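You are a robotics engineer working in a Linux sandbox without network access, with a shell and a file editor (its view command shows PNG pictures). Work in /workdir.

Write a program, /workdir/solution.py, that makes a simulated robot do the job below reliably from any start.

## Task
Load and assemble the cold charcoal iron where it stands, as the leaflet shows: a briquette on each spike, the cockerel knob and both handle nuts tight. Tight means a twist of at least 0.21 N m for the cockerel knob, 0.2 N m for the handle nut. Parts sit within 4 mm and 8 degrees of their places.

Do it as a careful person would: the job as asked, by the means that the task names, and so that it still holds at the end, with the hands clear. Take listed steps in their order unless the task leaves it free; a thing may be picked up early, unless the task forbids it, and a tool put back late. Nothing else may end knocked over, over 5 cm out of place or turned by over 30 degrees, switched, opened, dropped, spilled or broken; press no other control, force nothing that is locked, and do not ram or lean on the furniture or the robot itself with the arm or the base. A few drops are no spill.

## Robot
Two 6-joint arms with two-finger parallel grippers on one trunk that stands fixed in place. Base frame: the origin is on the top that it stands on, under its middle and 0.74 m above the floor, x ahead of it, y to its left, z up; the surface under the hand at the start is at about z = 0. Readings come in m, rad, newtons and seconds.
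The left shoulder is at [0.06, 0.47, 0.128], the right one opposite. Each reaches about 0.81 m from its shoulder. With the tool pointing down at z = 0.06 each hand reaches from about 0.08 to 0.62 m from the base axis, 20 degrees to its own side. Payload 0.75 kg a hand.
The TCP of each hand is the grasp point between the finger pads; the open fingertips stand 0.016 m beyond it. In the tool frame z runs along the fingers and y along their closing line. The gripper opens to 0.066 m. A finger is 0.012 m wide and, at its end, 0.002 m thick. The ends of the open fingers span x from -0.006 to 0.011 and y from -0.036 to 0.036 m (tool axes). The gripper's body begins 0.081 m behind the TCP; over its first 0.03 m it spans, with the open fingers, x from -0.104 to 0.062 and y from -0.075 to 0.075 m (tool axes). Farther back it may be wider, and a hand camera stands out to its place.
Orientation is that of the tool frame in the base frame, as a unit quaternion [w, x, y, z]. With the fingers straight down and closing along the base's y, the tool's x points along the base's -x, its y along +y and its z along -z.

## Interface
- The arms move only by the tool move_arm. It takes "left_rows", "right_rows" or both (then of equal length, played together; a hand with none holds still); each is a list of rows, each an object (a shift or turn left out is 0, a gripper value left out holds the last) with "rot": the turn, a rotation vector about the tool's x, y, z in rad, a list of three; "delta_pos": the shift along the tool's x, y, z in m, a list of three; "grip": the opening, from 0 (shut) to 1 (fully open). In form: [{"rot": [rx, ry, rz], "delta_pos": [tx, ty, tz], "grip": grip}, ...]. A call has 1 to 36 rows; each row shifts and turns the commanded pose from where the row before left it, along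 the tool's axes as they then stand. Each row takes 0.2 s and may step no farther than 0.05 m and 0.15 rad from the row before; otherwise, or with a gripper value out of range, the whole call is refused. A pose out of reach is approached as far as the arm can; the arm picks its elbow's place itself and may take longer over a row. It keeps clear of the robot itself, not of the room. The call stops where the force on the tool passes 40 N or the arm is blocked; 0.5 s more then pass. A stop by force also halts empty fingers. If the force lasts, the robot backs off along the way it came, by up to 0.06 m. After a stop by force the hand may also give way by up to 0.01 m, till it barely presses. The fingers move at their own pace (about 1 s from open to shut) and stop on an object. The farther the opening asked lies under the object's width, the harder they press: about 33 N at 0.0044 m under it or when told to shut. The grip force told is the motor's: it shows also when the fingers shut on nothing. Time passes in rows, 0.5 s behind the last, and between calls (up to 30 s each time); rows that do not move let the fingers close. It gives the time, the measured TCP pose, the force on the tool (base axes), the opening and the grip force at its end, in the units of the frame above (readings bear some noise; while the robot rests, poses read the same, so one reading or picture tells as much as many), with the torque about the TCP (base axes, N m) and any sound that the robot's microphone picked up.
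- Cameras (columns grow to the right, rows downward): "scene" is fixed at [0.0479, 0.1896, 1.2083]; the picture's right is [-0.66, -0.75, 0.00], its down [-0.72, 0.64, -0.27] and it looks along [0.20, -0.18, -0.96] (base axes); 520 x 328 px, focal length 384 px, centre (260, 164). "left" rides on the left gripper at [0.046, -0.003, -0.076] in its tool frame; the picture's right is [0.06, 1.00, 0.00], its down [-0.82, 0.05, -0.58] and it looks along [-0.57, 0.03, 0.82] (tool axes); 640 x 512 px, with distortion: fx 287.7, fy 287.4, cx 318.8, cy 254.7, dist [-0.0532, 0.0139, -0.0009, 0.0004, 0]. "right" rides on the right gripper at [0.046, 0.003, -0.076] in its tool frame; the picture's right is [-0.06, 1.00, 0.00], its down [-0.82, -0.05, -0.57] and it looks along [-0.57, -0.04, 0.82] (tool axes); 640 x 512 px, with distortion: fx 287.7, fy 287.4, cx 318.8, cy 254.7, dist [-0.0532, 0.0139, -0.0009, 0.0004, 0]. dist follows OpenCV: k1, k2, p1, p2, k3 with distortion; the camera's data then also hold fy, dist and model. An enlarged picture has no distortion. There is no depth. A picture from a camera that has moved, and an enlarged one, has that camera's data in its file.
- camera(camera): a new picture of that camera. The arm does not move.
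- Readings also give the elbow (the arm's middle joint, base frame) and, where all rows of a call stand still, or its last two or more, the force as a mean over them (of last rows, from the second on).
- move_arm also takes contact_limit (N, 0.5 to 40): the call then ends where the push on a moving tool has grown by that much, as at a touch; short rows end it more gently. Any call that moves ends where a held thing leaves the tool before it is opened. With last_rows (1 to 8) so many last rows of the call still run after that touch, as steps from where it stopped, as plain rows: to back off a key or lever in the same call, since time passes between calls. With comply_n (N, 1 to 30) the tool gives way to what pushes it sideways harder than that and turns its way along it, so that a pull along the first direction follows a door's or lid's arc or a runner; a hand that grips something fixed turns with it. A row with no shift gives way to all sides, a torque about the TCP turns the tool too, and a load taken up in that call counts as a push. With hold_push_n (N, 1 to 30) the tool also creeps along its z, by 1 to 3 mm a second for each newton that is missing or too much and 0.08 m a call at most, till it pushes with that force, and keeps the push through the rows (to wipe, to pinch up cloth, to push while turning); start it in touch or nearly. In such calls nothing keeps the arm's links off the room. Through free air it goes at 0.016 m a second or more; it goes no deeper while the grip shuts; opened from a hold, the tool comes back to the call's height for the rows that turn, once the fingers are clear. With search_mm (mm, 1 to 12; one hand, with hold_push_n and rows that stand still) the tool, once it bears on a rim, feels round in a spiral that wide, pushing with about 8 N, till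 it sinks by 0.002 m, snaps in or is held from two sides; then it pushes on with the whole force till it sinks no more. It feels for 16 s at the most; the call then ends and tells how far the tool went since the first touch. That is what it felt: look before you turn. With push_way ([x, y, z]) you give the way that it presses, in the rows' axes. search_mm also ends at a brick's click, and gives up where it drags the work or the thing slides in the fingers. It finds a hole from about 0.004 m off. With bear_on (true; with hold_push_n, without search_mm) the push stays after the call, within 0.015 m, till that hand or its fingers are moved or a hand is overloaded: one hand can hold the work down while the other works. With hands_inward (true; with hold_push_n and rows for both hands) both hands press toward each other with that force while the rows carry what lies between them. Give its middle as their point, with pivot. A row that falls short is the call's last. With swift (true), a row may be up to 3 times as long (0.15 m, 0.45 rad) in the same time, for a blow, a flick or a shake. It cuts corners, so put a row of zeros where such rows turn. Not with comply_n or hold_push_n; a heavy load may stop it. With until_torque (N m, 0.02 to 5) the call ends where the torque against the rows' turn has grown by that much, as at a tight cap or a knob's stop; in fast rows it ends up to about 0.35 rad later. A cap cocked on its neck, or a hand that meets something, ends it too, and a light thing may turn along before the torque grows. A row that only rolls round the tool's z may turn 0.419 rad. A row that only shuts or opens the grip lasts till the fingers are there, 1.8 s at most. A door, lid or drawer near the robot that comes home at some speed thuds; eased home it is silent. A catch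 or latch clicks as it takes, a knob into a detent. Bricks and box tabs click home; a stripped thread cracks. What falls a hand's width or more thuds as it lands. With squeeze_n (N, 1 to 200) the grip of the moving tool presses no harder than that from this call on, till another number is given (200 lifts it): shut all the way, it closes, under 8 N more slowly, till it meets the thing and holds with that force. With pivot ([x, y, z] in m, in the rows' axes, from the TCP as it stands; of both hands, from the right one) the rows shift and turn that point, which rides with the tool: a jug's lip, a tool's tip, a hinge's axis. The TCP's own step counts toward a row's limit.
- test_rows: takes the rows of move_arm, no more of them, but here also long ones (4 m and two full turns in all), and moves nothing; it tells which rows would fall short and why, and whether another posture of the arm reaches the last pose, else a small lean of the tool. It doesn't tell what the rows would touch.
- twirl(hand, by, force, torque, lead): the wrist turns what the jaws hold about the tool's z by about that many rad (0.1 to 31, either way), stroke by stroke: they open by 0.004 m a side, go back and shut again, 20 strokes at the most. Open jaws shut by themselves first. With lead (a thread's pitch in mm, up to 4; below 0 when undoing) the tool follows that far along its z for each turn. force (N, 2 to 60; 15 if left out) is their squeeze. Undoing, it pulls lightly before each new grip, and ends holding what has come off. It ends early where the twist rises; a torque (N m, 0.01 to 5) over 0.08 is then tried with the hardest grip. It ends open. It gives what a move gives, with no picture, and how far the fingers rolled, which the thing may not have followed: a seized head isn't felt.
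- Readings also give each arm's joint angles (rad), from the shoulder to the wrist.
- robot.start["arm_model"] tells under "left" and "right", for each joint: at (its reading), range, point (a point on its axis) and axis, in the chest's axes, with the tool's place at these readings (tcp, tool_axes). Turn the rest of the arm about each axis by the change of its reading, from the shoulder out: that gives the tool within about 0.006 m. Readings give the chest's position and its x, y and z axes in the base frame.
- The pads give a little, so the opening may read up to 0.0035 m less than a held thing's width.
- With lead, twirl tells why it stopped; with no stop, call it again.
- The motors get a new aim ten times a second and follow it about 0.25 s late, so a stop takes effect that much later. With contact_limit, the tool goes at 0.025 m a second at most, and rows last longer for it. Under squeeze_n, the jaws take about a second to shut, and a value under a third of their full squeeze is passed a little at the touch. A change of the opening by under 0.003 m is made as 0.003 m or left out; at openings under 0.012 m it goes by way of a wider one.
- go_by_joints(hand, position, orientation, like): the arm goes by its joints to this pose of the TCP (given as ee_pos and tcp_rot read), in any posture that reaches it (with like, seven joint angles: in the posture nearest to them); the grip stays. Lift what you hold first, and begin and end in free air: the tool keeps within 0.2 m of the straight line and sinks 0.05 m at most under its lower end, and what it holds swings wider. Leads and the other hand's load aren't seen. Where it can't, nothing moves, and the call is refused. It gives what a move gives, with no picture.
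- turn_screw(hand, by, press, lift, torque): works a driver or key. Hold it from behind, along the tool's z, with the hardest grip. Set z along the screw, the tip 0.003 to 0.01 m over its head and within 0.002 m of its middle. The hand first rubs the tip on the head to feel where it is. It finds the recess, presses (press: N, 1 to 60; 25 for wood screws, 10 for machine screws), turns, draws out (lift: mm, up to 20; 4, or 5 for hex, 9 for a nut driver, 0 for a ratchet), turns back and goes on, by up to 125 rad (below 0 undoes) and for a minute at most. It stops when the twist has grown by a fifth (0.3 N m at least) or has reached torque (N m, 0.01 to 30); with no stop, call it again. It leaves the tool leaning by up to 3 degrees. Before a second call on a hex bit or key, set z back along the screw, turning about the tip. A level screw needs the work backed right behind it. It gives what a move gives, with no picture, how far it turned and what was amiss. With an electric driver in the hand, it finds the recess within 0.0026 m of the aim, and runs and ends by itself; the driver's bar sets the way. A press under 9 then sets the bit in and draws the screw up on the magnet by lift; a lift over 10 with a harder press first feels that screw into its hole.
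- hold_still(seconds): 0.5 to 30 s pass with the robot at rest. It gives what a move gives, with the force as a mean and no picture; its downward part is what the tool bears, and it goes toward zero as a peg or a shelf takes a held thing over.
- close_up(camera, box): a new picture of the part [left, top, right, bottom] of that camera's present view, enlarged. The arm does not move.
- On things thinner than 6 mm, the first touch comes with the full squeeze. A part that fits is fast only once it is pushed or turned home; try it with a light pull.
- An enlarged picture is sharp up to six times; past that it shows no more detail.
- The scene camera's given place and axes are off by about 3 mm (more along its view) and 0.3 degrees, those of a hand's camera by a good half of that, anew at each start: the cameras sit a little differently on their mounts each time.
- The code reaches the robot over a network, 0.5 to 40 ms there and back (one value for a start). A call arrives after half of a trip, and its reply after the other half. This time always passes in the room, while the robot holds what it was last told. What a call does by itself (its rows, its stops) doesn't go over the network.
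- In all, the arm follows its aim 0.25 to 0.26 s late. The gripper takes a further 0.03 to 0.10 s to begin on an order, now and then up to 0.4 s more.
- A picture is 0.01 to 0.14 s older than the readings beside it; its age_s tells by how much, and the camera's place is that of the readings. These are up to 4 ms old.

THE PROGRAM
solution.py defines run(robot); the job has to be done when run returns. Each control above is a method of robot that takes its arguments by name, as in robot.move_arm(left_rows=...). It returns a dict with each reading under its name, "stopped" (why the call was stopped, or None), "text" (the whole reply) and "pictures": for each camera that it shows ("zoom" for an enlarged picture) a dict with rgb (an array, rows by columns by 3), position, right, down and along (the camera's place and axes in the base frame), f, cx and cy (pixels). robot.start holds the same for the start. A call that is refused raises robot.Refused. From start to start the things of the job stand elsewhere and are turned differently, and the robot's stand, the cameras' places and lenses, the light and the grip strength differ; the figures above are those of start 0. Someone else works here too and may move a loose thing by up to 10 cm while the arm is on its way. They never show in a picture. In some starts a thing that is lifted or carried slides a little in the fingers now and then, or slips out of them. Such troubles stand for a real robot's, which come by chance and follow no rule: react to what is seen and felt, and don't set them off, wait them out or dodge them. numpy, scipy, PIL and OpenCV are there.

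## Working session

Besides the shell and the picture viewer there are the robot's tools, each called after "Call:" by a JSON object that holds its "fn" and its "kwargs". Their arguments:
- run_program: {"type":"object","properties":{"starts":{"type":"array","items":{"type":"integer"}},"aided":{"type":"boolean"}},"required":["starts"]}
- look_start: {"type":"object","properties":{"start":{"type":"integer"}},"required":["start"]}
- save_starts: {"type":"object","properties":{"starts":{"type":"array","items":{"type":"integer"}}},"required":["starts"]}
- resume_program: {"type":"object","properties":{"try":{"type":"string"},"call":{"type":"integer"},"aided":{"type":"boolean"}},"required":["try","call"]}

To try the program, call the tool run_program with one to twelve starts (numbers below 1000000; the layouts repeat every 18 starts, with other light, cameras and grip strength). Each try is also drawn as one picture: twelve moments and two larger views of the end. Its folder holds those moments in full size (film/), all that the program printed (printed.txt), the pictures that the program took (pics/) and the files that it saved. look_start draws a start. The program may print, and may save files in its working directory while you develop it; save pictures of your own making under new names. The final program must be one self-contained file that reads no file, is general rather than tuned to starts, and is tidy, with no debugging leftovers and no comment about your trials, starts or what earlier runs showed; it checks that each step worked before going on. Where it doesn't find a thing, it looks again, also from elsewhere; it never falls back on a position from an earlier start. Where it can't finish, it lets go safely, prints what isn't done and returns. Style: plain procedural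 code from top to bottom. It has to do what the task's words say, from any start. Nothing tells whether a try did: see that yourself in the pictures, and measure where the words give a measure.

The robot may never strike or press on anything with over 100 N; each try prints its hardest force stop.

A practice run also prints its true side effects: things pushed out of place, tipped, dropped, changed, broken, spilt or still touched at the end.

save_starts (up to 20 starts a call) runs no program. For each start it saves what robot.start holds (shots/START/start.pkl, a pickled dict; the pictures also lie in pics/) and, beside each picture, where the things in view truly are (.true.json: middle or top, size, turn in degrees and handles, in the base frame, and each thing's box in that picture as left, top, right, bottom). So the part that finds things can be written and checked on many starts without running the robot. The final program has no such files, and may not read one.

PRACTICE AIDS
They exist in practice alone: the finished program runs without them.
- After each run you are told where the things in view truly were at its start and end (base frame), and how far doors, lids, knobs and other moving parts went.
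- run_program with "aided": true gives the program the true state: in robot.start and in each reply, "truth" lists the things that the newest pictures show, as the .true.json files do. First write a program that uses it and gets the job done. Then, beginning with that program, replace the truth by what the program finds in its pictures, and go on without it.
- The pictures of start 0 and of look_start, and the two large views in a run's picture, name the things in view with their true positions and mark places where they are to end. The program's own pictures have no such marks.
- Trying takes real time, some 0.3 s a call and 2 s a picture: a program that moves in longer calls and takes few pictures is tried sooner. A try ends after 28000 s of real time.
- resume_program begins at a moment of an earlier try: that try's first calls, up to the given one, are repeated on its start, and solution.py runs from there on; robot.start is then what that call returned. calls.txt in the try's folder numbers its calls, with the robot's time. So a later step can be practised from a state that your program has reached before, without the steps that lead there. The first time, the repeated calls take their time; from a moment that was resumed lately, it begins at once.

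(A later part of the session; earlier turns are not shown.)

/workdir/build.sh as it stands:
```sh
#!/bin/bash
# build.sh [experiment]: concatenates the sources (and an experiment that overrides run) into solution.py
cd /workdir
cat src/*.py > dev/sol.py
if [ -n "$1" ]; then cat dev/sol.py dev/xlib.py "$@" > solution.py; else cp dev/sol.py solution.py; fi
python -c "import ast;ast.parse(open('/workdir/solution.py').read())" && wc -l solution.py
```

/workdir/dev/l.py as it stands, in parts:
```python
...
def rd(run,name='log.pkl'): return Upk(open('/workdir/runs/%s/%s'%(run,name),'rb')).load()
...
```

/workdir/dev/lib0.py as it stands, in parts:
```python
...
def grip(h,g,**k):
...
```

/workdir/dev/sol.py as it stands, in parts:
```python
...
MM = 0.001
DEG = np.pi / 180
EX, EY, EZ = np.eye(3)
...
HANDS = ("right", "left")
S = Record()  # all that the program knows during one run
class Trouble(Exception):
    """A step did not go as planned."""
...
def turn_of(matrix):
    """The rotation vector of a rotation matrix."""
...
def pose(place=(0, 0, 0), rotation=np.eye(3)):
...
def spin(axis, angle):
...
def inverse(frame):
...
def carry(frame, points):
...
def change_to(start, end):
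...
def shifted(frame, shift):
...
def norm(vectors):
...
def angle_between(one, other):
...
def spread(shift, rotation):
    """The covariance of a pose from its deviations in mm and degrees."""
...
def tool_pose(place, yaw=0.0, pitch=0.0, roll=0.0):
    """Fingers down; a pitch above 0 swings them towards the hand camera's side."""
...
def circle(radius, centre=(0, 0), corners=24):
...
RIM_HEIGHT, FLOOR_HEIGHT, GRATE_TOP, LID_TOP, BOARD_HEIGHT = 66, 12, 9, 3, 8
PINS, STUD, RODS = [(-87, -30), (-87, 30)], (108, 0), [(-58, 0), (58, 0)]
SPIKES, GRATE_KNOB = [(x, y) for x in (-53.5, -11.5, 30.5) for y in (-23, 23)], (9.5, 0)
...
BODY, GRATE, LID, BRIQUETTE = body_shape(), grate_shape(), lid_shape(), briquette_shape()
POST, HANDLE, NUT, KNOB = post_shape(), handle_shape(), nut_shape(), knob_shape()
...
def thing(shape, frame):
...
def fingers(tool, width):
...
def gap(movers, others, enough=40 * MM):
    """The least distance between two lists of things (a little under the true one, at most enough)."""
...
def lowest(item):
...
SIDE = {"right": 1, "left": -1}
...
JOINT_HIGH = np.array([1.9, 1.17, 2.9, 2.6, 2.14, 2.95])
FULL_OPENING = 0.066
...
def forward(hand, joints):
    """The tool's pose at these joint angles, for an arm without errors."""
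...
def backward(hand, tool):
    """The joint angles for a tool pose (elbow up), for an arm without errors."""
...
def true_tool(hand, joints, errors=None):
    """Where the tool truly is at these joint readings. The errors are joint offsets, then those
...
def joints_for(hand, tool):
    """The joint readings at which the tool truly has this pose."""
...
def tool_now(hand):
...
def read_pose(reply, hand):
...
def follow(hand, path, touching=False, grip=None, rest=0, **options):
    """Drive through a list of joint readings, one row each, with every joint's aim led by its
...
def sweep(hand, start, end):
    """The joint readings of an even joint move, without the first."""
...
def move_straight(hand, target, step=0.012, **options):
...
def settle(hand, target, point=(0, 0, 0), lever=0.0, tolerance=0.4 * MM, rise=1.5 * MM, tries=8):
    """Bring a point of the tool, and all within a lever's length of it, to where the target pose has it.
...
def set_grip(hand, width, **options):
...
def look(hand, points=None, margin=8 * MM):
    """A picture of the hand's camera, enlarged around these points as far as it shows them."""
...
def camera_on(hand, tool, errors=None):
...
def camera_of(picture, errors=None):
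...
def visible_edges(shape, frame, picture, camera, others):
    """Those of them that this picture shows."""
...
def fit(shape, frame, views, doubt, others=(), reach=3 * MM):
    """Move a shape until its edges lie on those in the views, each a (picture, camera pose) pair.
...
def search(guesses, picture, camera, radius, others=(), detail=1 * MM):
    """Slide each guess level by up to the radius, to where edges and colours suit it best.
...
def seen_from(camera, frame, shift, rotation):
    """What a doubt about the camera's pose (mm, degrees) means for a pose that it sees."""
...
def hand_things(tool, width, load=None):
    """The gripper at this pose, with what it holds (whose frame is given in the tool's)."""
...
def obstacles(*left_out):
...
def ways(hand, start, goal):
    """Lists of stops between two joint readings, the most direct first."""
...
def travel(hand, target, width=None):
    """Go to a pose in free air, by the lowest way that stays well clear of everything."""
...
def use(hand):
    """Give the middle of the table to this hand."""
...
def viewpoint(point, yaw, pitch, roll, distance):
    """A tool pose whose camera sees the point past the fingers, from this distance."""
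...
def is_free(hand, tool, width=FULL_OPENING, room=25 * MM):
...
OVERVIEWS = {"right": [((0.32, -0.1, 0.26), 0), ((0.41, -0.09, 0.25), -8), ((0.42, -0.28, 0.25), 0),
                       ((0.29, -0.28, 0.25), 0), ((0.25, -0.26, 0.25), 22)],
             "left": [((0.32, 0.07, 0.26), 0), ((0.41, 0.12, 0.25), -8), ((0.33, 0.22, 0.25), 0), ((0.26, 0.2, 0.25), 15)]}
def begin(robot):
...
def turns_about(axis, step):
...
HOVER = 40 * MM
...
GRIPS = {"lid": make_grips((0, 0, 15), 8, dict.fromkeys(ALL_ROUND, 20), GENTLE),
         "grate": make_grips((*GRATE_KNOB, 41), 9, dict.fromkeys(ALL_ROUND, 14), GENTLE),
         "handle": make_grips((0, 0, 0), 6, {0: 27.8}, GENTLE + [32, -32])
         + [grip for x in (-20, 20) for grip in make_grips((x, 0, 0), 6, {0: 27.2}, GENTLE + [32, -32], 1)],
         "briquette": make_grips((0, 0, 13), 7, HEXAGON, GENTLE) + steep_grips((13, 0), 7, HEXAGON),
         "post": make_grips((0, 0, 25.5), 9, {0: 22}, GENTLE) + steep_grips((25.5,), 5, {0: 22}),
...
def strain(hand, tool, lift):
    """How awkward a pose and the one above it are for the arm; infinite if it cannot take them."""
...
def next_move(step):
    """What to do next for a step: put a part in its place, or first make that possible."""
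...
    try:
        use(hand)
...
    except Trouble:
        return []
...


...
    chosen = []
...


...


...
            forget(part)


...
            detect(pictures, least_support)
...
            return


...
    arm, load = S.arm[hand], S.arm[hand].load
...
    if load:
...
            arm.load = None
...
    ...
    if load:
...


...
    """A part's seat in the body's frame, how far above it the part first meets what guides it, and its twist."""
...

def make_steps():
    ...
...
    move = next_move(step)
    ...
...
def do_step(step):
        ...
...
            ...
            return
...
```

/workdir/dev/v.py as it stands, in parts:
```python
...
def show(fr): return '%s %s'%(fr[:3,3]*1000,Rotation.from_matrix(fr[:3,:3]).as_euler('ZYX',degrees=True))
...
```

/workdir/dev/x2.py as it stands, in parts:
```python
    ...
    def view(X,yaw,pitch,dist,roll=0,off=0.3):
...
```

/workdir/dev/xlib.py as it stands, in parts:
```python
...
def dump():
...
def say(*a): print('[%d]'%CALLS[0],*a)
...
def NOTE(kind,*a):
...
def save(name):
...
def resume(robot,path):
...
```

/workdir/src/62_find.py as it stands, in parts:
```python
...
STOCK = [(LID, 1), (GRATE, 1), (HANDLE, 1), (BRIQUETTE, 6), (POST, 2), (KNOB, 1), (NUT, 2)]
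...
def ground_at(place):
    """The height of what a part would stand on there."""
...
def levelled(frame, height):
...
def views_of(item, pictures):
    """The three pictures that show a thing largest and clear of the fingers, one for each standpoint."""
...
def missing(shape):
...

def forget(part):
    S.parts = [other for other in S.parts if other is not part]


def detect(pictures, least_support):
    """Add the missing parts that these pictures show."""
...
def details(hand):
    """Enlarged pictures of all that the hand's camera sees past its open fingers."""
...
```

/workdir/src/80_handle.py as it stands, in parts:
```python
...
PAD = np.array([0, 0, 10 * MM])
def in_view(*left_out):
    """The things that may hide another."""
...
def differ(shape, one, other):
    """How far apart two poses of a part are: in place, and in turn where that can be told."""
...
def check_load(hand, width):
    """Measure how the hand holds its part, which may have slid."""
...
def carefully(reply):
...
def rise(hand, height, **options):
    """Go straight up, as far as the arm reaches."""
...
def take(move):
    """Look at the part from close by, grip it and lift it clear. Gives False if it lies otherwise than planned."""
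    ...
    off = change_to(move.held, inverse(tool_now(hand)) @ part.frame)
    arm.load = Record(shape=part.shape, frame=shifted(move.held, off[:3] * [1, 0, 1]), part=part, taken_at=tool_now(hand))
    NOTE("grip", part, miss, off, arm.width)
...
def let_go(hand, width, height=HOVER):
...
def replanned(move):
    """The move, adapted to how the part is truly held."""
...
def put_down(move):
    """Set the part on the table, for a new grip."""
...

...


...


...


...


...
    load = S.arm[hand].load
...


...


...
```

```bash
cd /workdir && cut -c1-400 runs/017_start0/detail.txt
```

```text
[507] right_ee_pos: [0.3239, -0.1423, 0.1009]
right_tcp_rot: [0.001, 0.89, -0.456, 0.007]
right_wrist_force: [-2.2, -2.6, 0.0]
right_mean force: [-2.56, -2.99, 0.03]
right_wrist_torque: [0.27, -0.19, -0.03]
right_width: 0.0251
right_grip_force: 32.6
right_joint angles: [0.901, 0.272, 0.0, 1.641, -0.017, 1.229, -1.292]
right_elbow: [0.146, -0.362, 0.401]
right joints allow a turn about the tool's z of: [4.363, -1.745]
chest position: [-0.0, -0.0, 0.128]
chest axes: [[1.0, 0.0, 0.0], [0.0, 1.0, 0.0], [0.0, 0.0, 1.0]]
[507] {'right_ee_pos': [0.3239, -0.1423, 0.1009], 'right_tcp_rot': [0.001, 0.89, -0.456, 0.007], 'right_wrist_force': [-2.2, -2.6, 0.0], 'right_mean force': [-2.56, -2.99, 0.03], 'right_wrist_torque': [0.27, -0.19, -0.03], 'right_width': 0.0251, 'right_grip_force': 32.6, 'right_joint angles': [0.901, 0.272, 0.0, 1.641, -0.017, 1.229, -1.292], 'right_elbow': [0.146, -0.362, 0.401], "right joints al
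[509] 0 cmd 0.020 joint 0.002 cam -0.0001 knob 0.004 [0.1, -0.01, 0.13] [0.6, 0.4, -0.4] z 0.5 xy [-0.    -0.001] 33.4
[511] 1 cmd 0.040 joint 0.013 cam 0.0120 knob 0.014 [0.1, 0.02, 0.18] [0.6, 0.2, 0.2] z 0.3 xy [-0.    -0.001] 33.5
[513] 2 cmd 0.060 joint 0.033 cam 0.0300 knob 0.031 [0.14, -0.03, 0.22] [0.6, 0.0, 0.4] z 0.4 xy [-0. -0.] 32.4
[515] 3 cmd 0.080 joint 0.045 cam 0.0440 knob 0.042 [-0.03, -0.17, 0.33] [1.1, 0.1, 0.1] z 0.4 xy [-0.    -0.001] 33.0
[517] 4 cmd 0.100 joint 0.067 cam 0.0668 knob 0.055 [0.15, 0.01, 0.28] [0.1, 0.0, 0.4] z 0.4 xy [-0.    -0.001] 33.7
[519] 5 cmd 0.120 joint 0.082 cam 0.0799 knob 0.061 [0.02, -0.19, 0.32] [1.5, 0.3, 0.1] z 0.3 xy [-0. -0.] 33.3
[521] 6 cmd 0.140 joint 0.102 cam 0.1008 knob 0.062 [0.03, -0.18, 0.33] [0.9, 0.2, 0.7] z 0.4 xy [-0.    -0.001] 33.3
[523] 7 cmd 0.160 joint 0.121 cam 0.1196 knob 0.071 [0.32, -0.12, 0.28] [-2.5, -4.4, 0.4] z 0.3 xy [-0. -0.] 33.2
[525] 8 cmd 0.180 joint 0.142 cam 0.1394 knob 0.071 [0.25, -0.4, 0.36] [-2.9, -4.5, -0.7] z 0.2 xy [-0. -0.] 33.2
[527] 9 cmd 0.200 joint 0.160 cam 0.1595 knob 0.073 [-0.31, 0.15, 0.35] [3.8, 3.3, 3.6] z 0.1 xy [-0.    -0.001] 32.9
[529] 10 cmd 0.220 joint 0.183 cam 0.1812 knob 0.073 [-0.33, 0.17, 0.34] [2.1, 3.9, 4.1] z -0.0 xy [-0.    -0.001] 33.2
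[531] 11 cmd 0.240 joint 0.198 cam 0.1980 knob 0.075 [0.22, -0.36, 0.37] [-2.2, -3.7, -0.3] z 0.2 xy [-0.    -0.001] 33.4
[533] 12 cmd 0.260 joint 0.226 cam 0.2254 knob 0.076 [-0.3, 0.12, 0.37] [3.0, 2.3, 3.4] z -0.0 xy [-0.    -0.001] 32.8
[535] 13 cmd 0.280 joint 0.241 cam 0.2403 knob 0.078 [-0.33, 0.18, 0.32] [3.5, 2.5, 4.1] z 0.3 xy [-0. -0.] 33.2
[537] 14 cmd 0.300 joint 0.260 cam 0.2586 knob 0.079 [-0.33, 0.17, 0.36] [4.2, 3.0, 4.2] z -0.0 xy [-0.    -0.001] 32.8
[539] 15 cmd 0.320 joint 0.279 cam 0.2782 knob 0.081 [-0.32, 0.21, 0.36] [3.6, 3.6, 4.3] z -0.1 xy [-0.    -0.001] 33.2
[541] 16 cmd 0.340 joint 0.307 cam 0.3068 knob 0.082 [-0.23, 0.05, 0.28] [0.5, 0.0, 4.2] z -0.1 xy [-0. -0.] 32.5
[543] 17 cmd 0.360 joint 0.333 cam 0.3313 knob 0.086 [-0.2, 0.06, 0.23] [-0.1, -1.4, 3.0] z 0.1 xy [-0.001 -0.   ] 32.5
[545] 18 cmd 0.380 joint 0.350 cam 0.3473 knob 0.083 [-0.24, 0.03, 0.29] [-0.1, -1.7, 2.6] z 0.2 xy [-0.    -0.001] 32.5
[547] 19 cmd 0.400 joint 0.368 cam 0.3649 knob 0.083 [-0.21, 0.08, 0.31] [-0.1, -1.8, 3.3] z 0.2 xy [-0.    -0.001] 32.8
[549] 20 cmd 0.420 joint 0.401 cam 0.3993 knob 0.087 [0.08, -0.23, 0.18] [-4.7, -6.2, 0.1] z 0.6 xy [-0. -0.] 32.9
[551] 21 cmd 0.440 joint 0.425 cam 0.4227 knob 0.090 [0.25, -0.02, 0.12] [-4.3, -7.2, -0.9] z 0.5 xy [-0. -0.] 33.5
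[553] 22 cmd 0.460 joint 0.438 cam 0.4364 knob 0.090 [0.06, -0.23, 0.18] [-3.5, -6.7, -0.8] z 0.5 xy [-0. -0.] 32.9
[555] 23 cmd 0.480 joint 0.456 cam 0.4539 knob 0.090 [0.07, -0.25, 0.21] [-3.7, -6.5, 0.0] z 0.5 xy [-0. -0.] 32.7
[557] 24 cmd 0.500 joint 0.468 cam 0.4680 knob 0.091 [0.07, -0.23, 0.22] [-4.2, -7.2, 0.5] z 0.4 xy [-0. -0.] 32.7
[559] 25 cmd 0.520 joint 0.489 cam 0.4877 knob 0.092 [0.16, -0.39, 0.27] [-6.2, -10.4, 0.2] z 0.6 xy [-0. -0.] 32.9
[561] 26 cmd 0.540 joint 0.504 cam 0.5045 knob 0.094 [-0.39, 0.2, 0.32] [-1.4, -3.0, 2.1] z 0.4 xy [-0. -0.] 33.2
[563] 27 cmd 0.560 joint 0.523 cam 0.5206 knob 0.094 [-0.36, 0.17, 0.28] [-1.3, -3.6, 3.9] z 0.3 xy [-0. -0.] 32.7
[565] 28 cmd 0.580 joint 0.544 cam 0.5412 knob 0.092 [-0.3, 0.21, 0.33] [-1.5, -4.5, 3.3] z 0.5 xy [-0. -0.] 32.5
[567] 29 cmd 0.600 joint 0.566 cam 0.5637 knob 0.085 [-0.25, 0.18, 0.3] [-1.0, -4.6, 4.1] z 0.2 xy [-0. -0.] 33.1
[569] 30 cmd 0.620 joint 0.611 cam 0.6123 knob 0.074 [-0.37, 0.2, 0.04] [-1.1, -2.6, 3.1] z 0.4 xy [-0.  0.] 32.8
[571] 31 cmd 0.640 joint 0.640 cam 0.6395 knob 0.080 [0.0, 0.18, -0.03] [-4.3, -8.2, 2.0] z 0.4 xy [-0.  0.] 32.7
[573] 32 cmd 0.660 joint 0.656 cam 0.6546 knob 0.086 [-0.07, -0.02, 0.05] [-3.7, -8.3, 2.4] z 0.3 xy [-0.  0.] 33.3
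[575] 33 cmd 0.680 joint 0.673 cam 0.6713 knob 0.088 [-0.1, -0.02, 0.07] [-5.1, -7.5, 2.8] z 0.3 xy [0. 0.] 32.9
[577] 34 cmd 0.700 joint 0.687 cam 0.6859 knob 0.093 [-0.16, -0.02, 0.1] [-4.6, -6.8, 2.3] z 0.4 xy [0. 0.] 32.5
[579] 35 cmd 0.720 joint 0.707 cam 0.7060 knob 0.090 [0.05, -0.15, 0.13] [-8.3, -12.4, 0.3] z 0.4 xy [0. 0.] 33.1
```

```bash
cd /workdir && python - <<'E'
s=open('src/80_handle.py').read()
a=s.index('def guide_seen'); 
s=s[:a]+'''def iron_things():
    return [S.body] + [part for part in S.parts if part.placed]


def iron_top():
    return max(carry(item.frame, item.shape.corners)[:, 2].max() for item in iron_things())


def iron_face():
    """What shows best where the iron stands: its lid once that is on, else its body."""
    return next((item for item in iron_things() if item.shape is LID), S.body)


def move_iron(change):
    """Note that the iron has slid on the table, with all that is on it."""
    after = levelled(change @ S.body.frame, S.body.frame[2, 3]) @ inverse(S.body.frame)
    for item in iron_things():
        item.frame = after @ item.frame


def in_the_way(hand, tool, *left_out):
    """What may hide the iron from a hand at this pose."""
    load = S.arm[hand].load
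    return in_view(*left_out, load and load.part) + ([thing(load.shape, tool @ load.frame)] if load else [])


def shown_length(hand, tool, item):
    """How much of a thing's edges the hand's camera would see from this pose."""
    lens, arm = S.arm[hand].lens, S.arm[hand]
    picture = Record(hand=hand, image=lens["rgb"], f=lens["f"], centre=np.array([lens["cx"], lens["cy"]]), width=arm.width)
    return visible_edges(item.shape, item.frame, picture, camera_on(hand, tool), in_the_way(hand, tool, item))[2].sum()


def check_iron(move):
    """Look at the iron from above a part's place. Gives how its pose, as this hand sees it, differs from the known one."""
    hand, face = move.hand, iron_face()
    height = max(move.lift, iron_top() + 7 * MM - lowest(thing(move.part.shape, move.goal)))
    tool = shifted(move.goal, EZ * height) @ inverse(move.held)
    if shown_length(hand, tool, face) < 0.15:
        beside = [shifted(tool, np.r_[offset, 0.04]) for offset in circle(0.08, corners=8)]
        tool = max([tool] + [other for other in beside if strain(hand, other, 0) < np.inf],
                   key=lambda other: shown_length(hand, other, face))
    travel(hand, tool)
    picture = look(hand, carry(face.frame, face.shape.corners))
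    camera = camera_of(picture)
    doubt = seen_from(camera, face.frame, 0.7, 0.2) + spread((1.5, 1.5, 0), (0, 0, 0.7))
    seen = fit(face.shape, face.frame, [(picture, camera)], doubt, in_the_way(hand, tool_now(hand), face))
    NOTE("guide", face, seen, face.frame, picture)
    if seen.support < 0.7 and seen.length > 0.1:
        raise Trouble("the iron is not where it was")
    return seen.frame @ inverse(face.frame)


def seat_of(step):
    """Where a step's part belongs, going by where its guide has come to sit."""
    for earlier in S.steps:
        if earlier.shape is step.guide:
            return earlier.part.frame @ inverse(earlier.seat) @ step.seat
    return S.body.frame @ step.seat


def lower(hand, target, step):
    """Go down to a pose, once more with a deeper aim if the arm stays short of it. Gives what height is left."""
    carefully(move_straight(hand, target, step, touching=True))
    short = tool_now(hand)[2, 3] - target[2, 3]
    if 2 * MM < short < 8 * MM:
        carefully(move_straight(hand, shifted(target, -EZ * 2 * MM), step, touching=True))
    return tool_now(hand)[2, 3] - target[2, 3]


def insert(move, step):
    """Lower the part over its spike, pins or rods. Gives the seat's pose as this hand sees it."""
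    hand, part, load = move.hand, move.part, S.arm[move.hand].load
    correction = check_iron(replanned(move))
    travel(hand, shifted(correction @ move.goal, EZ * move.lift) @ inverse(move.held))
    lever = part.shape.radius * (part.shape.radius > 50 * MM)
    for aside in np.array([(0, 0, 0), (0, 0, 0), (1.5, 0, 0), (-1.5, 0, 0), (0, 1.5, 0), (0, -1.5, 0)]) * MM:
        check_load(hand, move.grip.width)
        seat = correction @ replanned(move).goal
        tip = carry(load.frame, EZ * part.shape.corners[:, 2].min() * np.sign(seat[2, 2]))

        def tool_at(height):
            return shifted(seat, aside + EZ * height) @ inverse(load.frame)

        carefully(move_straight(hand, tool_at(step.depth + 4 * MM), 0.008))
        miss = settle(hand, tool_at(step.depth + 4 * MM), tip, lever, rise=2 * MM)
        entry = max(step.depth - (7 if step.torque else 12) * MM, 0)
        short = lower(hand, tool_at(entry), 0.003)
        NOTE("entry", part, miss, change_to(tool_at(entry), tool_now(hand)))
        if step.torque:
            check_load(hand, move.grip.width)
            if (tool_now(hand) @ load.frame)[2, 3] - seat[2, 3] < step.depth - 3 * MM:
                return seat
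        elif short < 8 * MM:
            short = lower(hand, tool_at(-1 * MM), 0.006)
            NOTE("seat", part, change_to(tool_at(0), tool_now(hand)))
            if short < 5 * MM:
                return seat
        carefully(move_straight(hand, tool_at(step.depth + 7 * MM), 0.006))
    raise Trouble("the " + part.shape.name + " does not go in")


def check_seat(hand, part, seat):
    """Look at a part that was let go in its place. Tells whether it sits there."""
    picture = look(hand, carry(seat, part.shape.corners))
    seen = fit(part.shape, seat, [(picture, camera_of(picture))], spread((2, 2, 1), (1.5, 1.5, 3)), in_view(part))
    NOTE("placed", part, seen, seat, picture)
    part.frame = seen.frame
    shift, twist = differ(part.shape, seat, seen.frame)
    return seen.support > 0.7 and shift < 3.5 * MM and twist < 6 * DEG
'''
s=s.replace('''    stands = min(angle_between(frame[:3, 2], EZ * way) for way in (1, -1)) < 40 * DEG
''','')
s=s.replace('''        search_for(part, hand)
        return False
''','''        forget(part)
        raise Trouble("the " + part.shape.name + " is not where it was")
''')
s=s.replace("frame=shifted(move.held, off[:3] * [1, 0, 1]), part=part)","frame=shifted(move.held, off[:3] * [1, 0, 1]), part=part, taken_at=tool_now(hand))")
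open('src/80_handle.py','w').write(s)
s=open('src/62_find.py').read()
s=s[:s.index('\n\ndef search_for')]
open('src/62_find.py','w').write(s)
E
cat > src/85_screw.py <<'E'


# ---------------------------------------------------------------- screwing

STROKE_OPENING = 34 * MM
WRIST_FRICTION = 0.03  # N m of the twist that the wrist tells


def roll_to(hand, angle, **options):
    joints = S.arm[hand].joints
    return follow(hand, sweep(hand, joints, np.r_[joints[:5], angle]), **options)


def around(hand, part, place):
    """The tool's pose for turning a part that is at this place, with the roll that the tool has now."""
    tool = tool_now(hand)
    return tool_pose(place + GRIPS[part.shape.name][0].frame[:3, 3], np.arctan2(-tool[1, 0], -tool[0, 0]))


def stroke_ends(hand, tool, others):
    """The roll readings at which a tightening stroke begins and ends, with the open hand clear of the others."""
    roll, ends = joints_for(hand, tool)[5], []
    for step in (-0.05, 0.05):
        angle = 0.0
        while abs(angle) < 1.7 and abs(roll + SIDE[hand] * (angle + step)) < JOINT_HIGH[5] - 0.1 and \
                gap(hand_things(tool @ spin(EZ, angle + step), STROKE_OPENING), others, 3 * MM) > 2.5 * MM:
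            angle += step
        ends.append(roll + SIDE[hand] * angle)
    return ends


def check_on_stud(hand, part):
    """Measure where a part is on its stud, between the open fingers."""
    picture = look(hand, carry(part.frame, part.shape.corners))
    views, doubt = [(picture, camera_of(picture))], spread((1.5, 1.5, 2), (0.5, 0.5, 10))
    seen = fit(part.shape, part.frame, views, doubt, in_view(part))
    if seen.support < 0.85:
        seen = max([seen] + [fit(part.shape, shifted(part.frame @ other, EZ * height * MM), views, doubt, in_view(part))
                             for other in turns_about(EZ, 20 if part.shape is KNOB else 360) for height in (0, -3)], key=merit)
    NOTE("inspect", part, seen, part.frame, picture)
    if seen.support < 0.7:
        raise Trouble("the " + part.shape.name + " is not seen on its stud")
    part.frame = levelled(seen.frame, seen.frame[2, 3])


def tighten(hand, wanted):
    """Grip hard and turn on in small steps, up to the wanted twist. Gives the twist that the part has borne."""
    set_grip(hand, 0, squeeze_n=200)
    start, twists, borne = S.arm[hand].joints, [], 0.0
    while len(twists) < 15 and borne < wanted:
        reply = follow(hand, [start + np.eye(6)[5] * SIDE[hand] * 0.02 * (len(twists) + 1)], touching=True, rest=2)
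        carefully(reply)
        twists.append(-read_pose(reply, hand)[:3, 2] @ reply[hand + "_wrist_torque"] - WRIST_FRICTION)
        borne = max(borne, sum(twists[-3:]) / 3)
    NOTE("tighten", str(np.round(twists, 2).tolist()))
    return borne


def screw_down(hand, step, seat):
    """With the fingers shut on a part that sits on its stud: run it down stroke by stroke, and tighten it."""
    arm, part = S.arm[hand], step.part
    first, last = stroke_ends(hand, around(hand, part, seat[:3, 3] + EZ * 2 * MM), obstacles(part))
    if abs(last - first) < 0.5:
        raise Trouble("there is no room to turn the " + part.shape.name)
    turns, next_look, heights, twists = 0.0, 0.0, [], []
    while turns < step.depth / MM + 4 and len(twists) < 5:
        before = arm.joints[5]
        stopped = roll_to(hand, last, touching=True, until_torque=0.1)["stopped"]
        part.frame = part.frame @ spin(EZ, -abs(arm.joints[5] - before))
        turns += abs(arm.joints[5] - before) / (2 * np.pi)
        set_grip(hand, STROKE_OPENING)
        roll_to(hand, first)
        if stopped or turns > next_look:
            check_on_stud(hand, part)
            next_look, height = turns + 0.8, part.frame[2, 3] - seat[2, 3]
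            NOTE("turns %.2f" % turns, height)
            heights.append(height)
            place = np.r_[part.frame[:2, 3], seat[2, 3] + max(height - 2 * MM, 0.5 * MM)]
            settle(hand, around(hand, part, place), PAD, tolerance=0.7 * MM, rise=2.5 * MM, tries=4)
            at_rest = len(heights) > 2 and heights[-3] - height < 0.5 * MM
            if height > 3 * MM and at_rest:
                raise Trouble("the " + part.shape.name + " does not go down its thread")
            if height < 3 * MM and (stopped or at_rest):
                twists.append(tighten(hand, step.torque + 0.06))
                if max(twists) > step.torque + 0.06:
                    break
                continue
        set_grip(hand, 0, squeeze_n=22)
    set_grip(hand, STROKE_OPENING)
    step.twist = max(twists + [step.twist])
E
cat > src/88_recover.py <<'E'


# ---------------------------------------------------------------- when something is not as expected

def pictures_from(hand, tool):
    """A wide picture and enlarged ones from this pose; none if the arm cannot get there."""
    try:
        use(hand)
        travel(hand, tool, FULL_OPENING)
    except Trouble:
        return []
    return [look(hand)] + details(hand)


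def views_around(place, count):
    """Hands and poses that look at a place from above, from different sides."""
    views = sorted(((strain(hand, tool, 0) + 2 * (not S.busy[hand]), yaw, hand, tool) for hand in HANDS
                    for yaw in range(-90, 91, 30) for pitch in (-10, 10, 25)
                    for tool in [viewpoint(np.r_[place[:2], 0.02], yaw * DEG, pitch * DEG, 0, 0.3)]), key=lambda view: view[0])
    chosen = []
    for cost, yaw, hand, tool in views:
        if cost < np.inf and len(chosen) < count and all(abs(yaw - other[0]) > 45 for other in chosen) and is_free(hand, tool):
            chosen.append((yaw, hand, tool))
    return [(hand, tool) for _, hand, tool in chosen]


def find_iron(pictures):
    """Fit the iron anew, and search for it if it has been moved. Tells whether it was seen."""
    face = iron_face()
    views, others = views_of(face, pictures), [item for item in iron_things() if item is not face]
    doubt = spread((10, 10, 0.3), (0.1, 0.1, 5))
    best = fit(face.shape, face.frame, views, doubt, others, 4 * MM)
    for picture in [picture for picture in pictures if best.support < 0.8 and picture.f < 1.2 * S.arm[picture.hand].lens["f"]]:
        guesses = [thing(face.shape, face.frame @ spin(EZ, yaw * DEG)) for yaw in range(-45, 46, 5)]
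        for seen in search(guesses, picture, camera_of(picture), 0.12, detail=3 * MM)[:3]:
            for reach in (8 * MM, 3 * MM):
                moved = [thing(item.shape, seen.frame @ inverse(face.frame) @ item.frame) for item in others]
                seen = fit(face.shape, seen.frame, views_of(seen, pictures), doubt, moved, reach)
            best = max(best, seen, key=merit)
    NOTE("iron", change_to(face.frame, best.frame), "%.2f" % best.support, best.length)
    if best.support > 0.8 and best.length > 0.3:
        move_iron(best.frame @ inverse(face.frame))
    return best.support > 0.8 and best.length > 0.3


def confirm(pictures):
    """Forget the loose parts that these pictures do not show where they were."""
    for part in [part for part in S.parts if not part.placed]:
        seen = fit(part.shape, part.frame, views_of(part, pictures), spread(3, 5), in_view(part))
        if seen.support < 0.7 and seen.length > 3 * part.shape.radius:
            NOTE("forget", part, part.frame[:3, 3], "%.2f" % seen.support)
            forget(part)


def look_again(place):
    """Bring what is known of the table up to date: look around a place, then at all of it from other sides."""
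    rounds = [views_around(place, 2)] + [[(hand, tool_pose(spot, yaw * DEG, pitch * DEG)) for hand in HANDS
                                          for spot, pitch in OVERVIEWS[hand]] for yaw in (20, -35, 50)]
    for index, views in enumerate(rounds):
        pictures = [picture for hand, tool in views for picture in pictures_from(hand, tool)]
        if index or norm(place[:2] - S.body.frame[:2, 3]) < 0.15:
            S.iron_in_doubt = not find_iron(pictures) and S.iron_in_doubt
        confirm(pictures)
        for least_support in (0.84, 0.77)[:index + 1]:
            detect(pictures, least_support)
        NOTE("looked", index, str([(shape.name, missing(shape)) for shape, _ in STOCK if missing(shape)]))
        if not S.iron_in_doubt and not any(missing(shape) for shape, _ in STOCK):
            return


def get_clear(hand):
    """Bring a hand up into free air, empty. What it holds is set down where it was taken. Gives where that part may be."""
    arm, load = S.arm[hand], S.arm[hand].load
    place = tool_now(hand)[:3, 3]
    if load:
        follow(hand, [arm.joints], rest=5)
        if arm.width < 4 * MM:
            arm.load = None
    elif arm.width < STROKE_OPENING - 2 * MM and any(part.placed and norm(part.frame[:3, 3] - place) < 0.03 for part in S.parts):
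        set_grip(hand, arm.width + 7 * MM)
    bottom = min(lowest(item) for item in hand_things(tool_now(hand), arm.width, arm.load))
    if bottom < iron_top() + 5 * MM:
        rise(hand, iron_top() + 15 * MM - bottom)
    if arm.load:
        rotation = (load.taken_at @ load.frame)[:3, :3]
        tool = shifted(load.taken_at, EZ * max(ground_at(load.taken_at[:3, 3]) - lowest(thing(load.shape, load.taken_at @ load.frame)), 0))
        travel(hand, shifted(tool, EZ * HOVER))
        move_straight(hand, tool, 0.004, touching=True)
        let_go(hand, arm.width + 8 * MM)
        place = tool[:3, 3]
    if load:
        forget(load.part)
    return place
E
cat > src/90_main.py <<'E'


# ---------------------------------------------------------------- the job

def make_step(name, shape, place, depth, guide, torque=0.0):
    """A part's seat in the body's frame, how far above it the part first meets what guides it, and its twist."""
    return Record(name=name, shape=shape, seat=pose(np.array(place, float) * MM), depth=depth * MM, guide=guide,
                  torque=torque, twist=0.0, part=None)


def make_steps():
    lid_top, ends = RIM_HEIGHT + LID_TOP, list(zip(("rear", "front"), RODS))
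    return ([make_step("grate", GRATE, (0.7, 0, FLOOR_HEIGHT), 54, BODY)]
            + [make_step(f"briquette {index + 1}", BRIQUETTE, (*spike, FLOOR_HEIGHT + GRATE_TOP + 21), 19, GRATE)
               for index, spike in enumerate(SPIKES)]
            + [make_step("lid", LID, (0, 0, RIM_HEIGHT), 15, BODY),
               make_step("cockerel knob", KNOB, (*STUD, lid_top + 8), 12, BODY, 0.21)]
            + [make_step(end + " post", POST, (*rod, lid_top + 27.5), 92, LID) for end, rod in ends]
            + [make_step("handle", HANDLE, (0, 0, lid_top + 65), 37, LID)]
            + [make_step(end + " nut", NUT, (*rod, lid_top + 83), 17, LID, 0.2) for end, rod in ends])


def is_done(step):
    return step.part is not None and (not step.torque or step.twist > step.torque + 0.015)


def advance(step):
    """Make one move towards a step's end."""
    move = next_move(step)
    NOTE("move", move)
    hand, part = move.hand, move.part
    if not take(move):
        return
    if not move.final:
        put_down(move)
        return
    seat = insert(move, step)
    if step.torque:
        part.frame = tool_now(hand) @ S.arm[hand].load.frame
        step.part, part.placed, S.arm[hand].load = part, True, None
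        screw_down(hand, step, seat)
        rise(hand, 30 * MM)
        return
    let_go(hand, move.grip.width + 7 * MM)
    if not check_seat(hand, part, seat):
        raise Trouble("the " + part.shape.name + " does not sit right")
    step.part, part.placed = part, True


def do_step(step):
    troubles = 0
    for _ in range(20):
        try:
            advance(step)
        except Trouble as trouble:
            print(f"{step.name}: {trouble}; looking again")
            NOTE("TROUBLE", str(trouble))
            troubles += 1
            if troubles > 5:
                break
            hand = next(hand for hand in HANDS if S.busy[hand])
            look_again(get_clear(hand))
        if is_done(step):
            return
    raise Trouble("the " + step.name + " could not be fitted")
E
cat > dev/x8.py <<'E'
def upgrade():
    new=make_steps()
    for a,b in zip(S.steps,new):
        for k,v in vars(b).items():
            if not hasattr(a,k): setattr(a,k,v)
    S.iron_in_doubt=False
def run(robot):
    try:
        resume(robot,'/workdir/runs/013_start0/ck_7.pkl'); upgrade()
        for k,step in list(enumerate(S.steps))[8:]:
            do_step(step); save(k)
    except Trouble as e: say('Trouble',e)
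    finally: dump()
E
./build.sh dev/x8.py
```

```text
1876 solution.py
```

Call:
{"fn": "resume_program", "kwargs": {"try": "013_start0", "call": 316}}

```text
start 0: the program ran to its end; ended at 810 s after 220 calls; force stops 0; side effects: iron post2 is still touched; picture: runs/018_start0/film.png
truly, at the start (base frame, m): fire grate middle [0.255, 0.219, 0.033], turned 61.0 degrees; charcoal briquette middle [0.25, -0.225, 0.029], turned -90.0 degrees; charcoal briquette middle [0.211, -0.377, 0.029], turned -133.0 degrees; charcoal briquette middle [0.128, -0.284, 0.021], turned -117.0 degrees; charcoal briquette middle [0.31, -0.225, 0.029], turned -90.0 degrees; charcoal briquette middle [0.298, -0.336, 0.029], turned -107.0 degrees; charcoal briquette middle [0.182, -0.267, 0.012], turned 52.0 degrees; iron lid middle [0.422, 0.177, 0.056], turned -90.0 degrees; handle post middle [0.5, -0.042, 0.036], turned -136.0 degrees; handle post middle [0.409, -0.045, 0.036], turned -70.0 degrees; wooden handle middle [0.515, -0.385, 0.017], turned -25.0 degrees; cockerel knob middle [0.447, -0.095, 0.018], turned 104.0 degrees; handle nut middle [0.435, -0.202, 0.016], turned -15.0 degrees; handle nut middle [0.382, -0.303, 0.016], turned -136.0 degrees; teal t-shirt middle [0.389, 0.459, 0.036], its own corners (two of the hem, then the upper outer ends) [[0.385, 0.538, 0.005], [0.393, 0.466, 0.005], [0.291, 0.41, 0.005], [0.466, 0.514, 0.005]], the middle of its top edge [0.366, 0.375, 0.009], 21% lying open; washing tray middle [0.38, 0.462, 0.03], turned -90.0 degrees
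truly, at the end (base frame, m): iron lid middle [0.327, -0.059, 0.122], turned -90.0 degrees; handle post middle [0.5, -0.042, 0.036], turned -136.0 degrees; handle post middle [0.389, -0.067, 0.212], turned -70.0 degrees; wooden handle middle [0.516, -0.384, 0.017], turned -26.0 degrees; cockerel knob middle [0.326, -0.147, 0.099], turned -96.0 degrees; handle nut middle [0.435, -0.202, 0.016], turned -15.0 degrees; handle nut middle [0.382, -0.303, 0.016], turned -136.0 degrees; charcoal iron body middle [0.326, -0.058, 0.049], turned -90.0 degrees; beige work board middle [0.36, -0.05, 0.011], turned -90.0 degrees; teal t-shirt middle [0.389, 0.459, 0.036], its own corners (two of the hem, then the upper outer ends) [[0.385, 0.538, 0.005], [0.393, 0.466, 0.005], [0.291, 0.41, 0.005], [0.466, 0.514, 0.005]], the middle of its top edge [0.366, 0.375, 0.009], 21% lying open; leaflet middle [0.628, -0.027, 0.133], turned -90.0 degrees; washing tray middle [0.38, 0.462, 0.03], turned -90.0 degrees; leaflet middle [0.443, 0.832, 0.453], turned -90.0 degrees
rear post: no free way for the arm; looking again
[536] Trouble no free way for the arm
```

```bash
cd /workdir && cut -c1-170 runs/018_start0/detail.txt | tail -42
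```

```text
[334] down knob [ 0.3 -0.7 -1.3  0.   0.2  0.1]
[336] MOVE knob right pitch 67 cost 8.9 [ 280. -381.   23.] tilt 110 -> [ 340. -380.] tilt 25
[338] inspect knob [-0.4  0.9 -0.2  0.9 12.3 -3. ] sup 0.96 len 261
[345] grip knob [-0.4  1.3 -0.8] [ 0.2  0.1 -0.5  0.   0.7  0.1] 25.1
[347] load knob [ 1.3 -0.4  0.6 -1.5 -0.3  2.2] sup 0.92 len 240
[349] load knob [-0.1 -0.  -0.1 -1.5 -0.8  0.6] sup 0.96 len 239
[351] down knob [ 0.1  0.  -0.4  0.5  0.2 -0. ]
[353] MOVE knob right pitch 0 cost 3.0 [ 340. -380.   16.] tilt 0 FINAL
[355] inspect knob [ 1.1 -4.1  0.9  0.   0.  -6.7] sup 0.97 len 244
[361] grip knob [-0.1  0.1 -0.2] [ 1.1 -0.3  0.5 -0.1  0.2  0.2] 24.8
[363] load knob [-0.7 -0.2  0.4  0.2  0.3 -1.3] sup 0.94 len 240
[365] guide lid [-0.1 -0.2  0.3 -0.  -0.   0.1] sup 0.98 len 348
[367] load knob [-0.1 -0.   0.1  0.  -0.1 -0. ] sup 0.95 len 242
[374] entry knob [-0.3 -0.  -0.8] [ 3.7  4.3  5.8  1.1 -1.  -0.1]
[375] load knob [ 0.4  0.  -0.6 -0.1  3.2 -1.3] sup 0.87 len 240
[377] load knob [ 0.1  0.1  0.  -0.1  2.3 -0.2] sup 0.97 len 237
[382] entry knob [-0.2  0.  -0.2] [-0.1 -0.8  1.1  0.1 -0.1 -0.3]
[383] load knob [-0.1 -0.   0.2  0.2  0.2 -0.3] sup 0.97 len 236
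[387] inspect knob [0.4 0.5 0.  0.1 0.4 0.9] sup 0.98 len 266
[387] turns 0.09 6.0
[406] inspect knob [ 0.6  0.3 -0.8 -0.3  0.  -3.5] sup 0.96 len 262
[406] turns 0.97 5.2
[427] inspect knob [ 0.3  0.1 -0.9  0.  -0.4 -0.6] sup 0.97 len 275
[427] turns 1.86 4.3
[445] inspect knob [ 0.2  0.1 -0.8 -0.   0.  -0.8] sup 0.98 len 254
[445] turns 2.75 3.5
[462] inspect knob [ 0.2  0.6 -1.3  0.1 -0.2 -1. ] sup 0.98 len 258
[462] turns 3.63 2.2
[480] inspect knob [-0.1 -0.3 -0.6 -0.1 -0.   0.9] sup 0.95 len 262
[480] turns 4.52 1.6
[499] inspect knob [-0.  -0.1 -0.8 -0.1 -0.2  0.5] sup 0.95 len 253
[499] turns 5.41 0.8
[511] STOPPED move_arm stopped in row 9 (right hand): the torque grew by the amount asked; the commanded pose is now the measured one
[514] inspect knob [-0.2  0.  -0.7 -0.2  0.   2.4] sup 0.97 len 258
[514] turns 6.00 0.1
[520] tighten [0.08, 0.23, 0.25, 0.33]
[522] checkpoint 8
[522] MOVE post right pitch 25 cost 1.6 [408. -47.  36.] tilt 0 FINAL
[524] inspect post [ 0.3  0.4  0.4  0.1 -0.1 -0.1] sup 1.00 len 104
[532] grip post [-0.5  1.1  0.6] [ 0.4  1.3  0.4 -0.2 -0.   0.1] 21.1
[534] load post [ 0.2 -0.1 -0.4 -0.1  0.  -0.6] sup 1.00 len 83
[534] TROUBLE no free way for the arm
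```

```bash
cd /workdir && export OMP_NUM_THREADS=1 OPENBLAS_NUM_THREADS=1 && cat > dev/t22.py <<'E'
from l import *
import sol
sol.NOTE=lambda *a:None
c,st=rd('018_start0','ck_8.pkl')
for k,v in st.items(): setattr(S,k,v)
L=rd('018_start0')
for e in L:
    if e['tag']=='follow' and 366<=e['call']<=382:
        h=e['hand']; T=lambda j:true_tool(h,j)[:3,3]*1000
        print(e['call'],len(e['path']),'move',(T(e['path'][-1])-T(e['start'])).round(1),'err',(T(e['end'])-T(e['path'][-1])).round(1),'dj',((e['path'][-1]-e['start'])*1000).round(0),'jerr',((e['end']-e['path'][-1])*1000).round(0),e['force'])
step=S.steps[9]; m=next_move(step); h=m.hand; arm=S.arm[h]
print(h,m.grip.pitch,show(m.tool),joints_for(h,m.tool)); g=m.goal@inverse(m.held); print(show(g),joints_for(h,shifted(g,EZ*m.lift)))
arm.load=Record(shape=POST,frame=m.held,part=m.part); arm.width=0.021
start=joints_for(h,shifted(m.tool,EZ*0.035)); goal=joints_for(h,shifted(g,EZ*m.lift)); others=obstacles(m.part)
for stops in ways(h,start,goal):
    path=[j for a,b in zip(stops,stops[1:]) if norm(b-a)>1e-6 for j in sweep(h,a,b)]
    print([int(gap(hand_things(true_tool(h,j),0.021,arm.load),others,0.025)*1000) for j in [start]+path],(true_tool(h,stops[1])[:3,3]*1000).round())
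E
python dev/t22.py
```

```text
366 4 move [  0.5  -1.7 -81.4] err [-0.2  1.6  3. ] dj [  -7.   45.  213.    4. -256.   -6.] jerr [ 5. -4. -5. -5.  1. -0.] [1.7, 2.4, 3.4]
368 2 move [ 0.1 -1.4 -5.1] err [-0.1 -1.3 -0.1] dj [ -8.   5.  11.  11. -11.  18.] jerr [-1. -5.  8. -2. -6. -2.] [1.8, 2.1, 4.2]
369 1 move [-0.1  1.2  0. ] err [-0.5 -0.4 -3.7] dj [ 2.  0.  0. -0. -5.  4.] jerr [-2.  9. -0.  4.  3.  1.] [-3.2, -3.7, 1.2]
370 1 move [0.7 0.5 3.8] err [-0.6 -0.3 -2.4] dj [ 0. -4. -7. -2.  7. -3.] jerr [-0.  2.  5.  1. -5. -3.] [3.2, 4.2, -6.5]
371 1 move [0.6 0.3 2.4] err [-1.  -0.9 -1.3] dj [ 0. -2. -5. -1.  5.  3.] jerr [-0. -1.  6.  1. -3. -3.] [0.9, 0.2, -8.0]
372 1 move [0.9 0.8 0. ] err [0.3 0.  2.1] dj [-0.  0.  0.  0. -6.  1.] jerr [ 0. -1. -6. -2.  7.  3.] [-0.4, -0.9, -5.5]
373 4 move [ -0.2   0.  -11.8] err [3.1 3.5 5.8] dj [  0.  14.  21.   0. -32.  -2.] jerr [ -1.  -4. -14.   1.  -2.  -0.] [2.1, 2.8, 11.2]
374 4 move [-3.1 -3.5 -7.8] err [3.7 4.3 7.8] dj [ 1.  7. 18. -1. -4.  0.] jerr [  0.  -7. -17.  -0.  -2.   1.] [2.5, 4.1, 14.6]
376 3 move [-3.8 -4.6  7.7] err [2.6 2.3 1.3] dj [ -7. -43.  36.  16. -20.   8.] jerr [ -2.   7. -14.   1.   2.  -3.] [10.0, 12.8, 0.1]
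378 8 move [-2.6 -2.7 -4.3] err [ 0.4 -0.3  0.5] dj [ -12.  -24.   51.   29.  -54. -193.] jerr [-0. -1. -1. -3.  1. 11.] [8.2, 10.7, -0.7]
379 1 move [-0.5  0.3  0. ] err [-0.  -0.7 -1.2] dj [ 1.  0.  0.  1.  0. -9.] jerr [-1. -1.  5.  0. -4. -6.] [9.6, 9.8, -0.3]
380 1 move [0.  0.7 0. ] err [0.2 0.3 0.4] dj [ 1.  0.  0. -1. -3.  6.] jerr [ 0. -1.  0. -1. -2. -4.] [7.4, 8.0, -0.6]
381 1 move [-0.3 -0.3 -0. ] err [ 0.1 -0.1  0.4] dj [ 0.  0.  0. -0.  2.  4.] jerr [-1. -3.  3.  0. -4. -8.] [10.8, 11.1, -1.0]
382 4 move [ -0.    0.1 -11.2] err [-0.1 -0.8  1.1] dj [ -1.  18.  14.   4. -24.   3.] jerr [-1. -5.  3. -1. -1.  5.] [3.1, 2.9, 7.2]
right 25 [409.71 -49.19  67.58] [ 135.87  -25.03 -179.87] [0.74 0.77 0.97 0.42 1.41 1.38]
[322.21  14.13 136.3 ] [  29.79  -24.98 -180.  ] [ 1.18  0.47  0.91 -0.28  1.38 -2.55]
[11, 2, 2, 3, 3, 3, 4, 7, 10, 13, 14, 18, 20, 22, 23, 25, 25, 25, 22, 20, 17, 13, 9, 5, 1, -1, -3, -2, -1, 1, 6, 12, 17] [410. -49. 130.]
[11, 2, 3, 18, 25, 25, 25, 25, 25, 25, 25, 25, 25, 25, 25, 25, 25, 25, 25, 25, 25, 24, 20, 16, 12, 8, 4, 1, -1, -2, 0, 3, 6, 9, 13, 17] [410. -49. 170.]
[11, 2, 20, 25, 25, 25, 25, 25, 25, 25, 25, 25, 25, 25, 25, 25, 25, 25, 25, 25, 24, 20, 16, 11, 7, 4, 2, 2, 3, 4, 5, 7, 9, 11, 14, 17] [397. -65. 210.]
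[11, 2, 16, 25, 25, 25, 25, 25, 25, 25, 25, 25, 25, 25, 25, 25, 25, 25, 25, 25, 25, 25, 21, 18, 17, 17, 16, 15, 14, 14, 14, 14, 14, 15, 16, 17, 19, 21, 17] [384. -80. 250.]
[11, 3, 18, 25, 25, 25, 25, 25, 25, 25, 25, 25, 25, 25, 25, 25, 25, 25, 25, 25, 25, 25, 25, 25, 25, 25, 25, 25, 25, 25, 25, 25, 25, 25, 25, 25, 25, 25, 25, 25, 25, 25, 25, 25, 17] [ 365. -103.  300.]
[11, 2, 2, 6, 13, 22, 25, 25, 24, 19, 25, 25, 25, 25, 25, 25, 25, 25, 25, 25, 25, 25, 25, 25, 25, 25, 25, 25, 25, 25, 25, 25, 25, 25, 25, 25, 25, 25, 25, 25, 25, 25, 25, 25, 25, 25, 25, 25, 25, 25, 25, 25, 25, 25, 25, 24, 25, 25, 25, 25, 25, 25, 21, 19, 17] [410. -49. 130.]
[11, 2, 20, 25, 25, 25, 25, 25, 25, 25, 25, 25, 25, 25, 25, 25, 25, 25, 25, 25, 25, 25, 25, 25, 25, 25, 25, 25, 25, 25, 25, 25, 25, 25, 25, 25, 25, 25, 25, 25, 25, 25, 25, 25, 25, 25, 25, 25, 25, 25, 25, 25, 25, 25, 25, 25, 25, 25, 25, 24, 25, 25, 25, 25, 25, 25, 21, 19, 17] [397. -65. 210.]
[11, 3, 18, 25, 25, 25, 25, 25, 25, 25, 25, 25, 25, 25, 25, 25, 25, 25, 25, 25, 25, 25, 25, 25, 25, 25, 25, 25, 25, 25, 25, 25, 25, 25, 25, 25, 25, 25, 25, 25, 25, 25, 25, 25, 25, 25, 25, 25, 25, 25, 25, 25, 25, 25, 25, 25, 25, 25, 25, 25, 25, 25, 25, 25, 25, 25, 25, 25, 25, 25, 25, 25, 25, 25, 25, 25, 25, 25, 25, 17] [ 365. -103.  300.]
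```

```bash
cd /workdir && export OMP_NUM_THREADS=1 OPENBLAS_NUM_THREADS=1 && cat >> dev/t22.py <<'E'
print('----')
for dz in (0,0.02,0.035,0.045,0.055,0.065,0.08):
    H=hand_things(shifted(m.tool,EZ*dz),0.021,arm.load)
    print(dz,sorted((round(gap([a],[o],0.025)*1000),a.shape.name,o.shape.name) for a in H for o in others)[:3])
E
python dev/t22.py | sed -n '/----/,$p'
cat > dev/x9.py <<'E'
def run(robot):
    begin(robot); hand='right'; arm=S.arm[hand]; out=[]
    aim=[read_pose(robot.start,hand)]
    def go(js,rest=0,tag=''):
        rows=[]
        for j in js:
            t=forward(hand,j); st=inverse(aim[0])@t
            rows.append({'delta_pos':st[:3,3].tolist(),'rot':turn_of(st).tolist()}); aim[0]=t
        r=robot.move_arm(right_rows=rows+[{}]*rest)
        out.append(dict(tag=tag,aim=js[-1].copy(),pose=read_pose(r,hand),q=np.array(r['right_joint angles']),F=np.r_[r['right_wrist_force'],r['right_wrist_torque']],t=r['t'],stopped=r['stopped']))
    rng=np.random.default_rng(0); cur=backward(hand,aim[0])
    for place in ((0.3,-0.17,0.2),(0.33,0.0,0.2)):
        q0=backward(hand,tool_pose(place,0.4))
        go([cur+(q0-cur)*(k+1)/12 for k in range(12)],3,'go'); cur=q0.copy()
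        for jn in (1,2,4,0):
            for d in [0.003]*8+[-0.003]*14+[0.003]*6:
                cur=cur+np.eye(6)[jn]*d; go([cur],0,'j%d'%jn)
        for k in range(30):
            new=q0+rng.normal(0,1,6)*[0.01,0.025,0.025,0.01,0.02,0.01]; n=int(rng.integers(1,5))
            go([cur+(new-cur)*(i+1)/n for i in range(n)],0,'r%d'%n); cur=new; go([cur],3,'rest')
    pickle.dump(out,open('ident.pkl','wb'))
E
./build.sh dev/x9.py
```

```text
----
0 [(0, 'post', 'board'), (3, 'finger', 'body'), (3, 'post', 'body')]
0.02 [(3, 'post', 'body'), (4, 'finger', 'body'), (10, 'finger', 'lid')]
0.035 [(3, 'post', 'body'), (12, 'finger', 'body'), (14, 'finger', 'lid')]
0.045 [(3, 'post', 'body'), (18, 'post', 'lid'), (20, 'finger', 'lid')]
0.055 [(3, 'post', 'body'), (18, 'post', 'lid'), (25, 'finger', 'board')]
0.065 [(3, 'post', 'body'), (18, 'post', 'lid'), (25, 'finger', 'board')]
0.08 [(14, 'post', 'body'), (18, 'post', 'lid'), (25, 'finger', 'board')]
1884 solution.py
```

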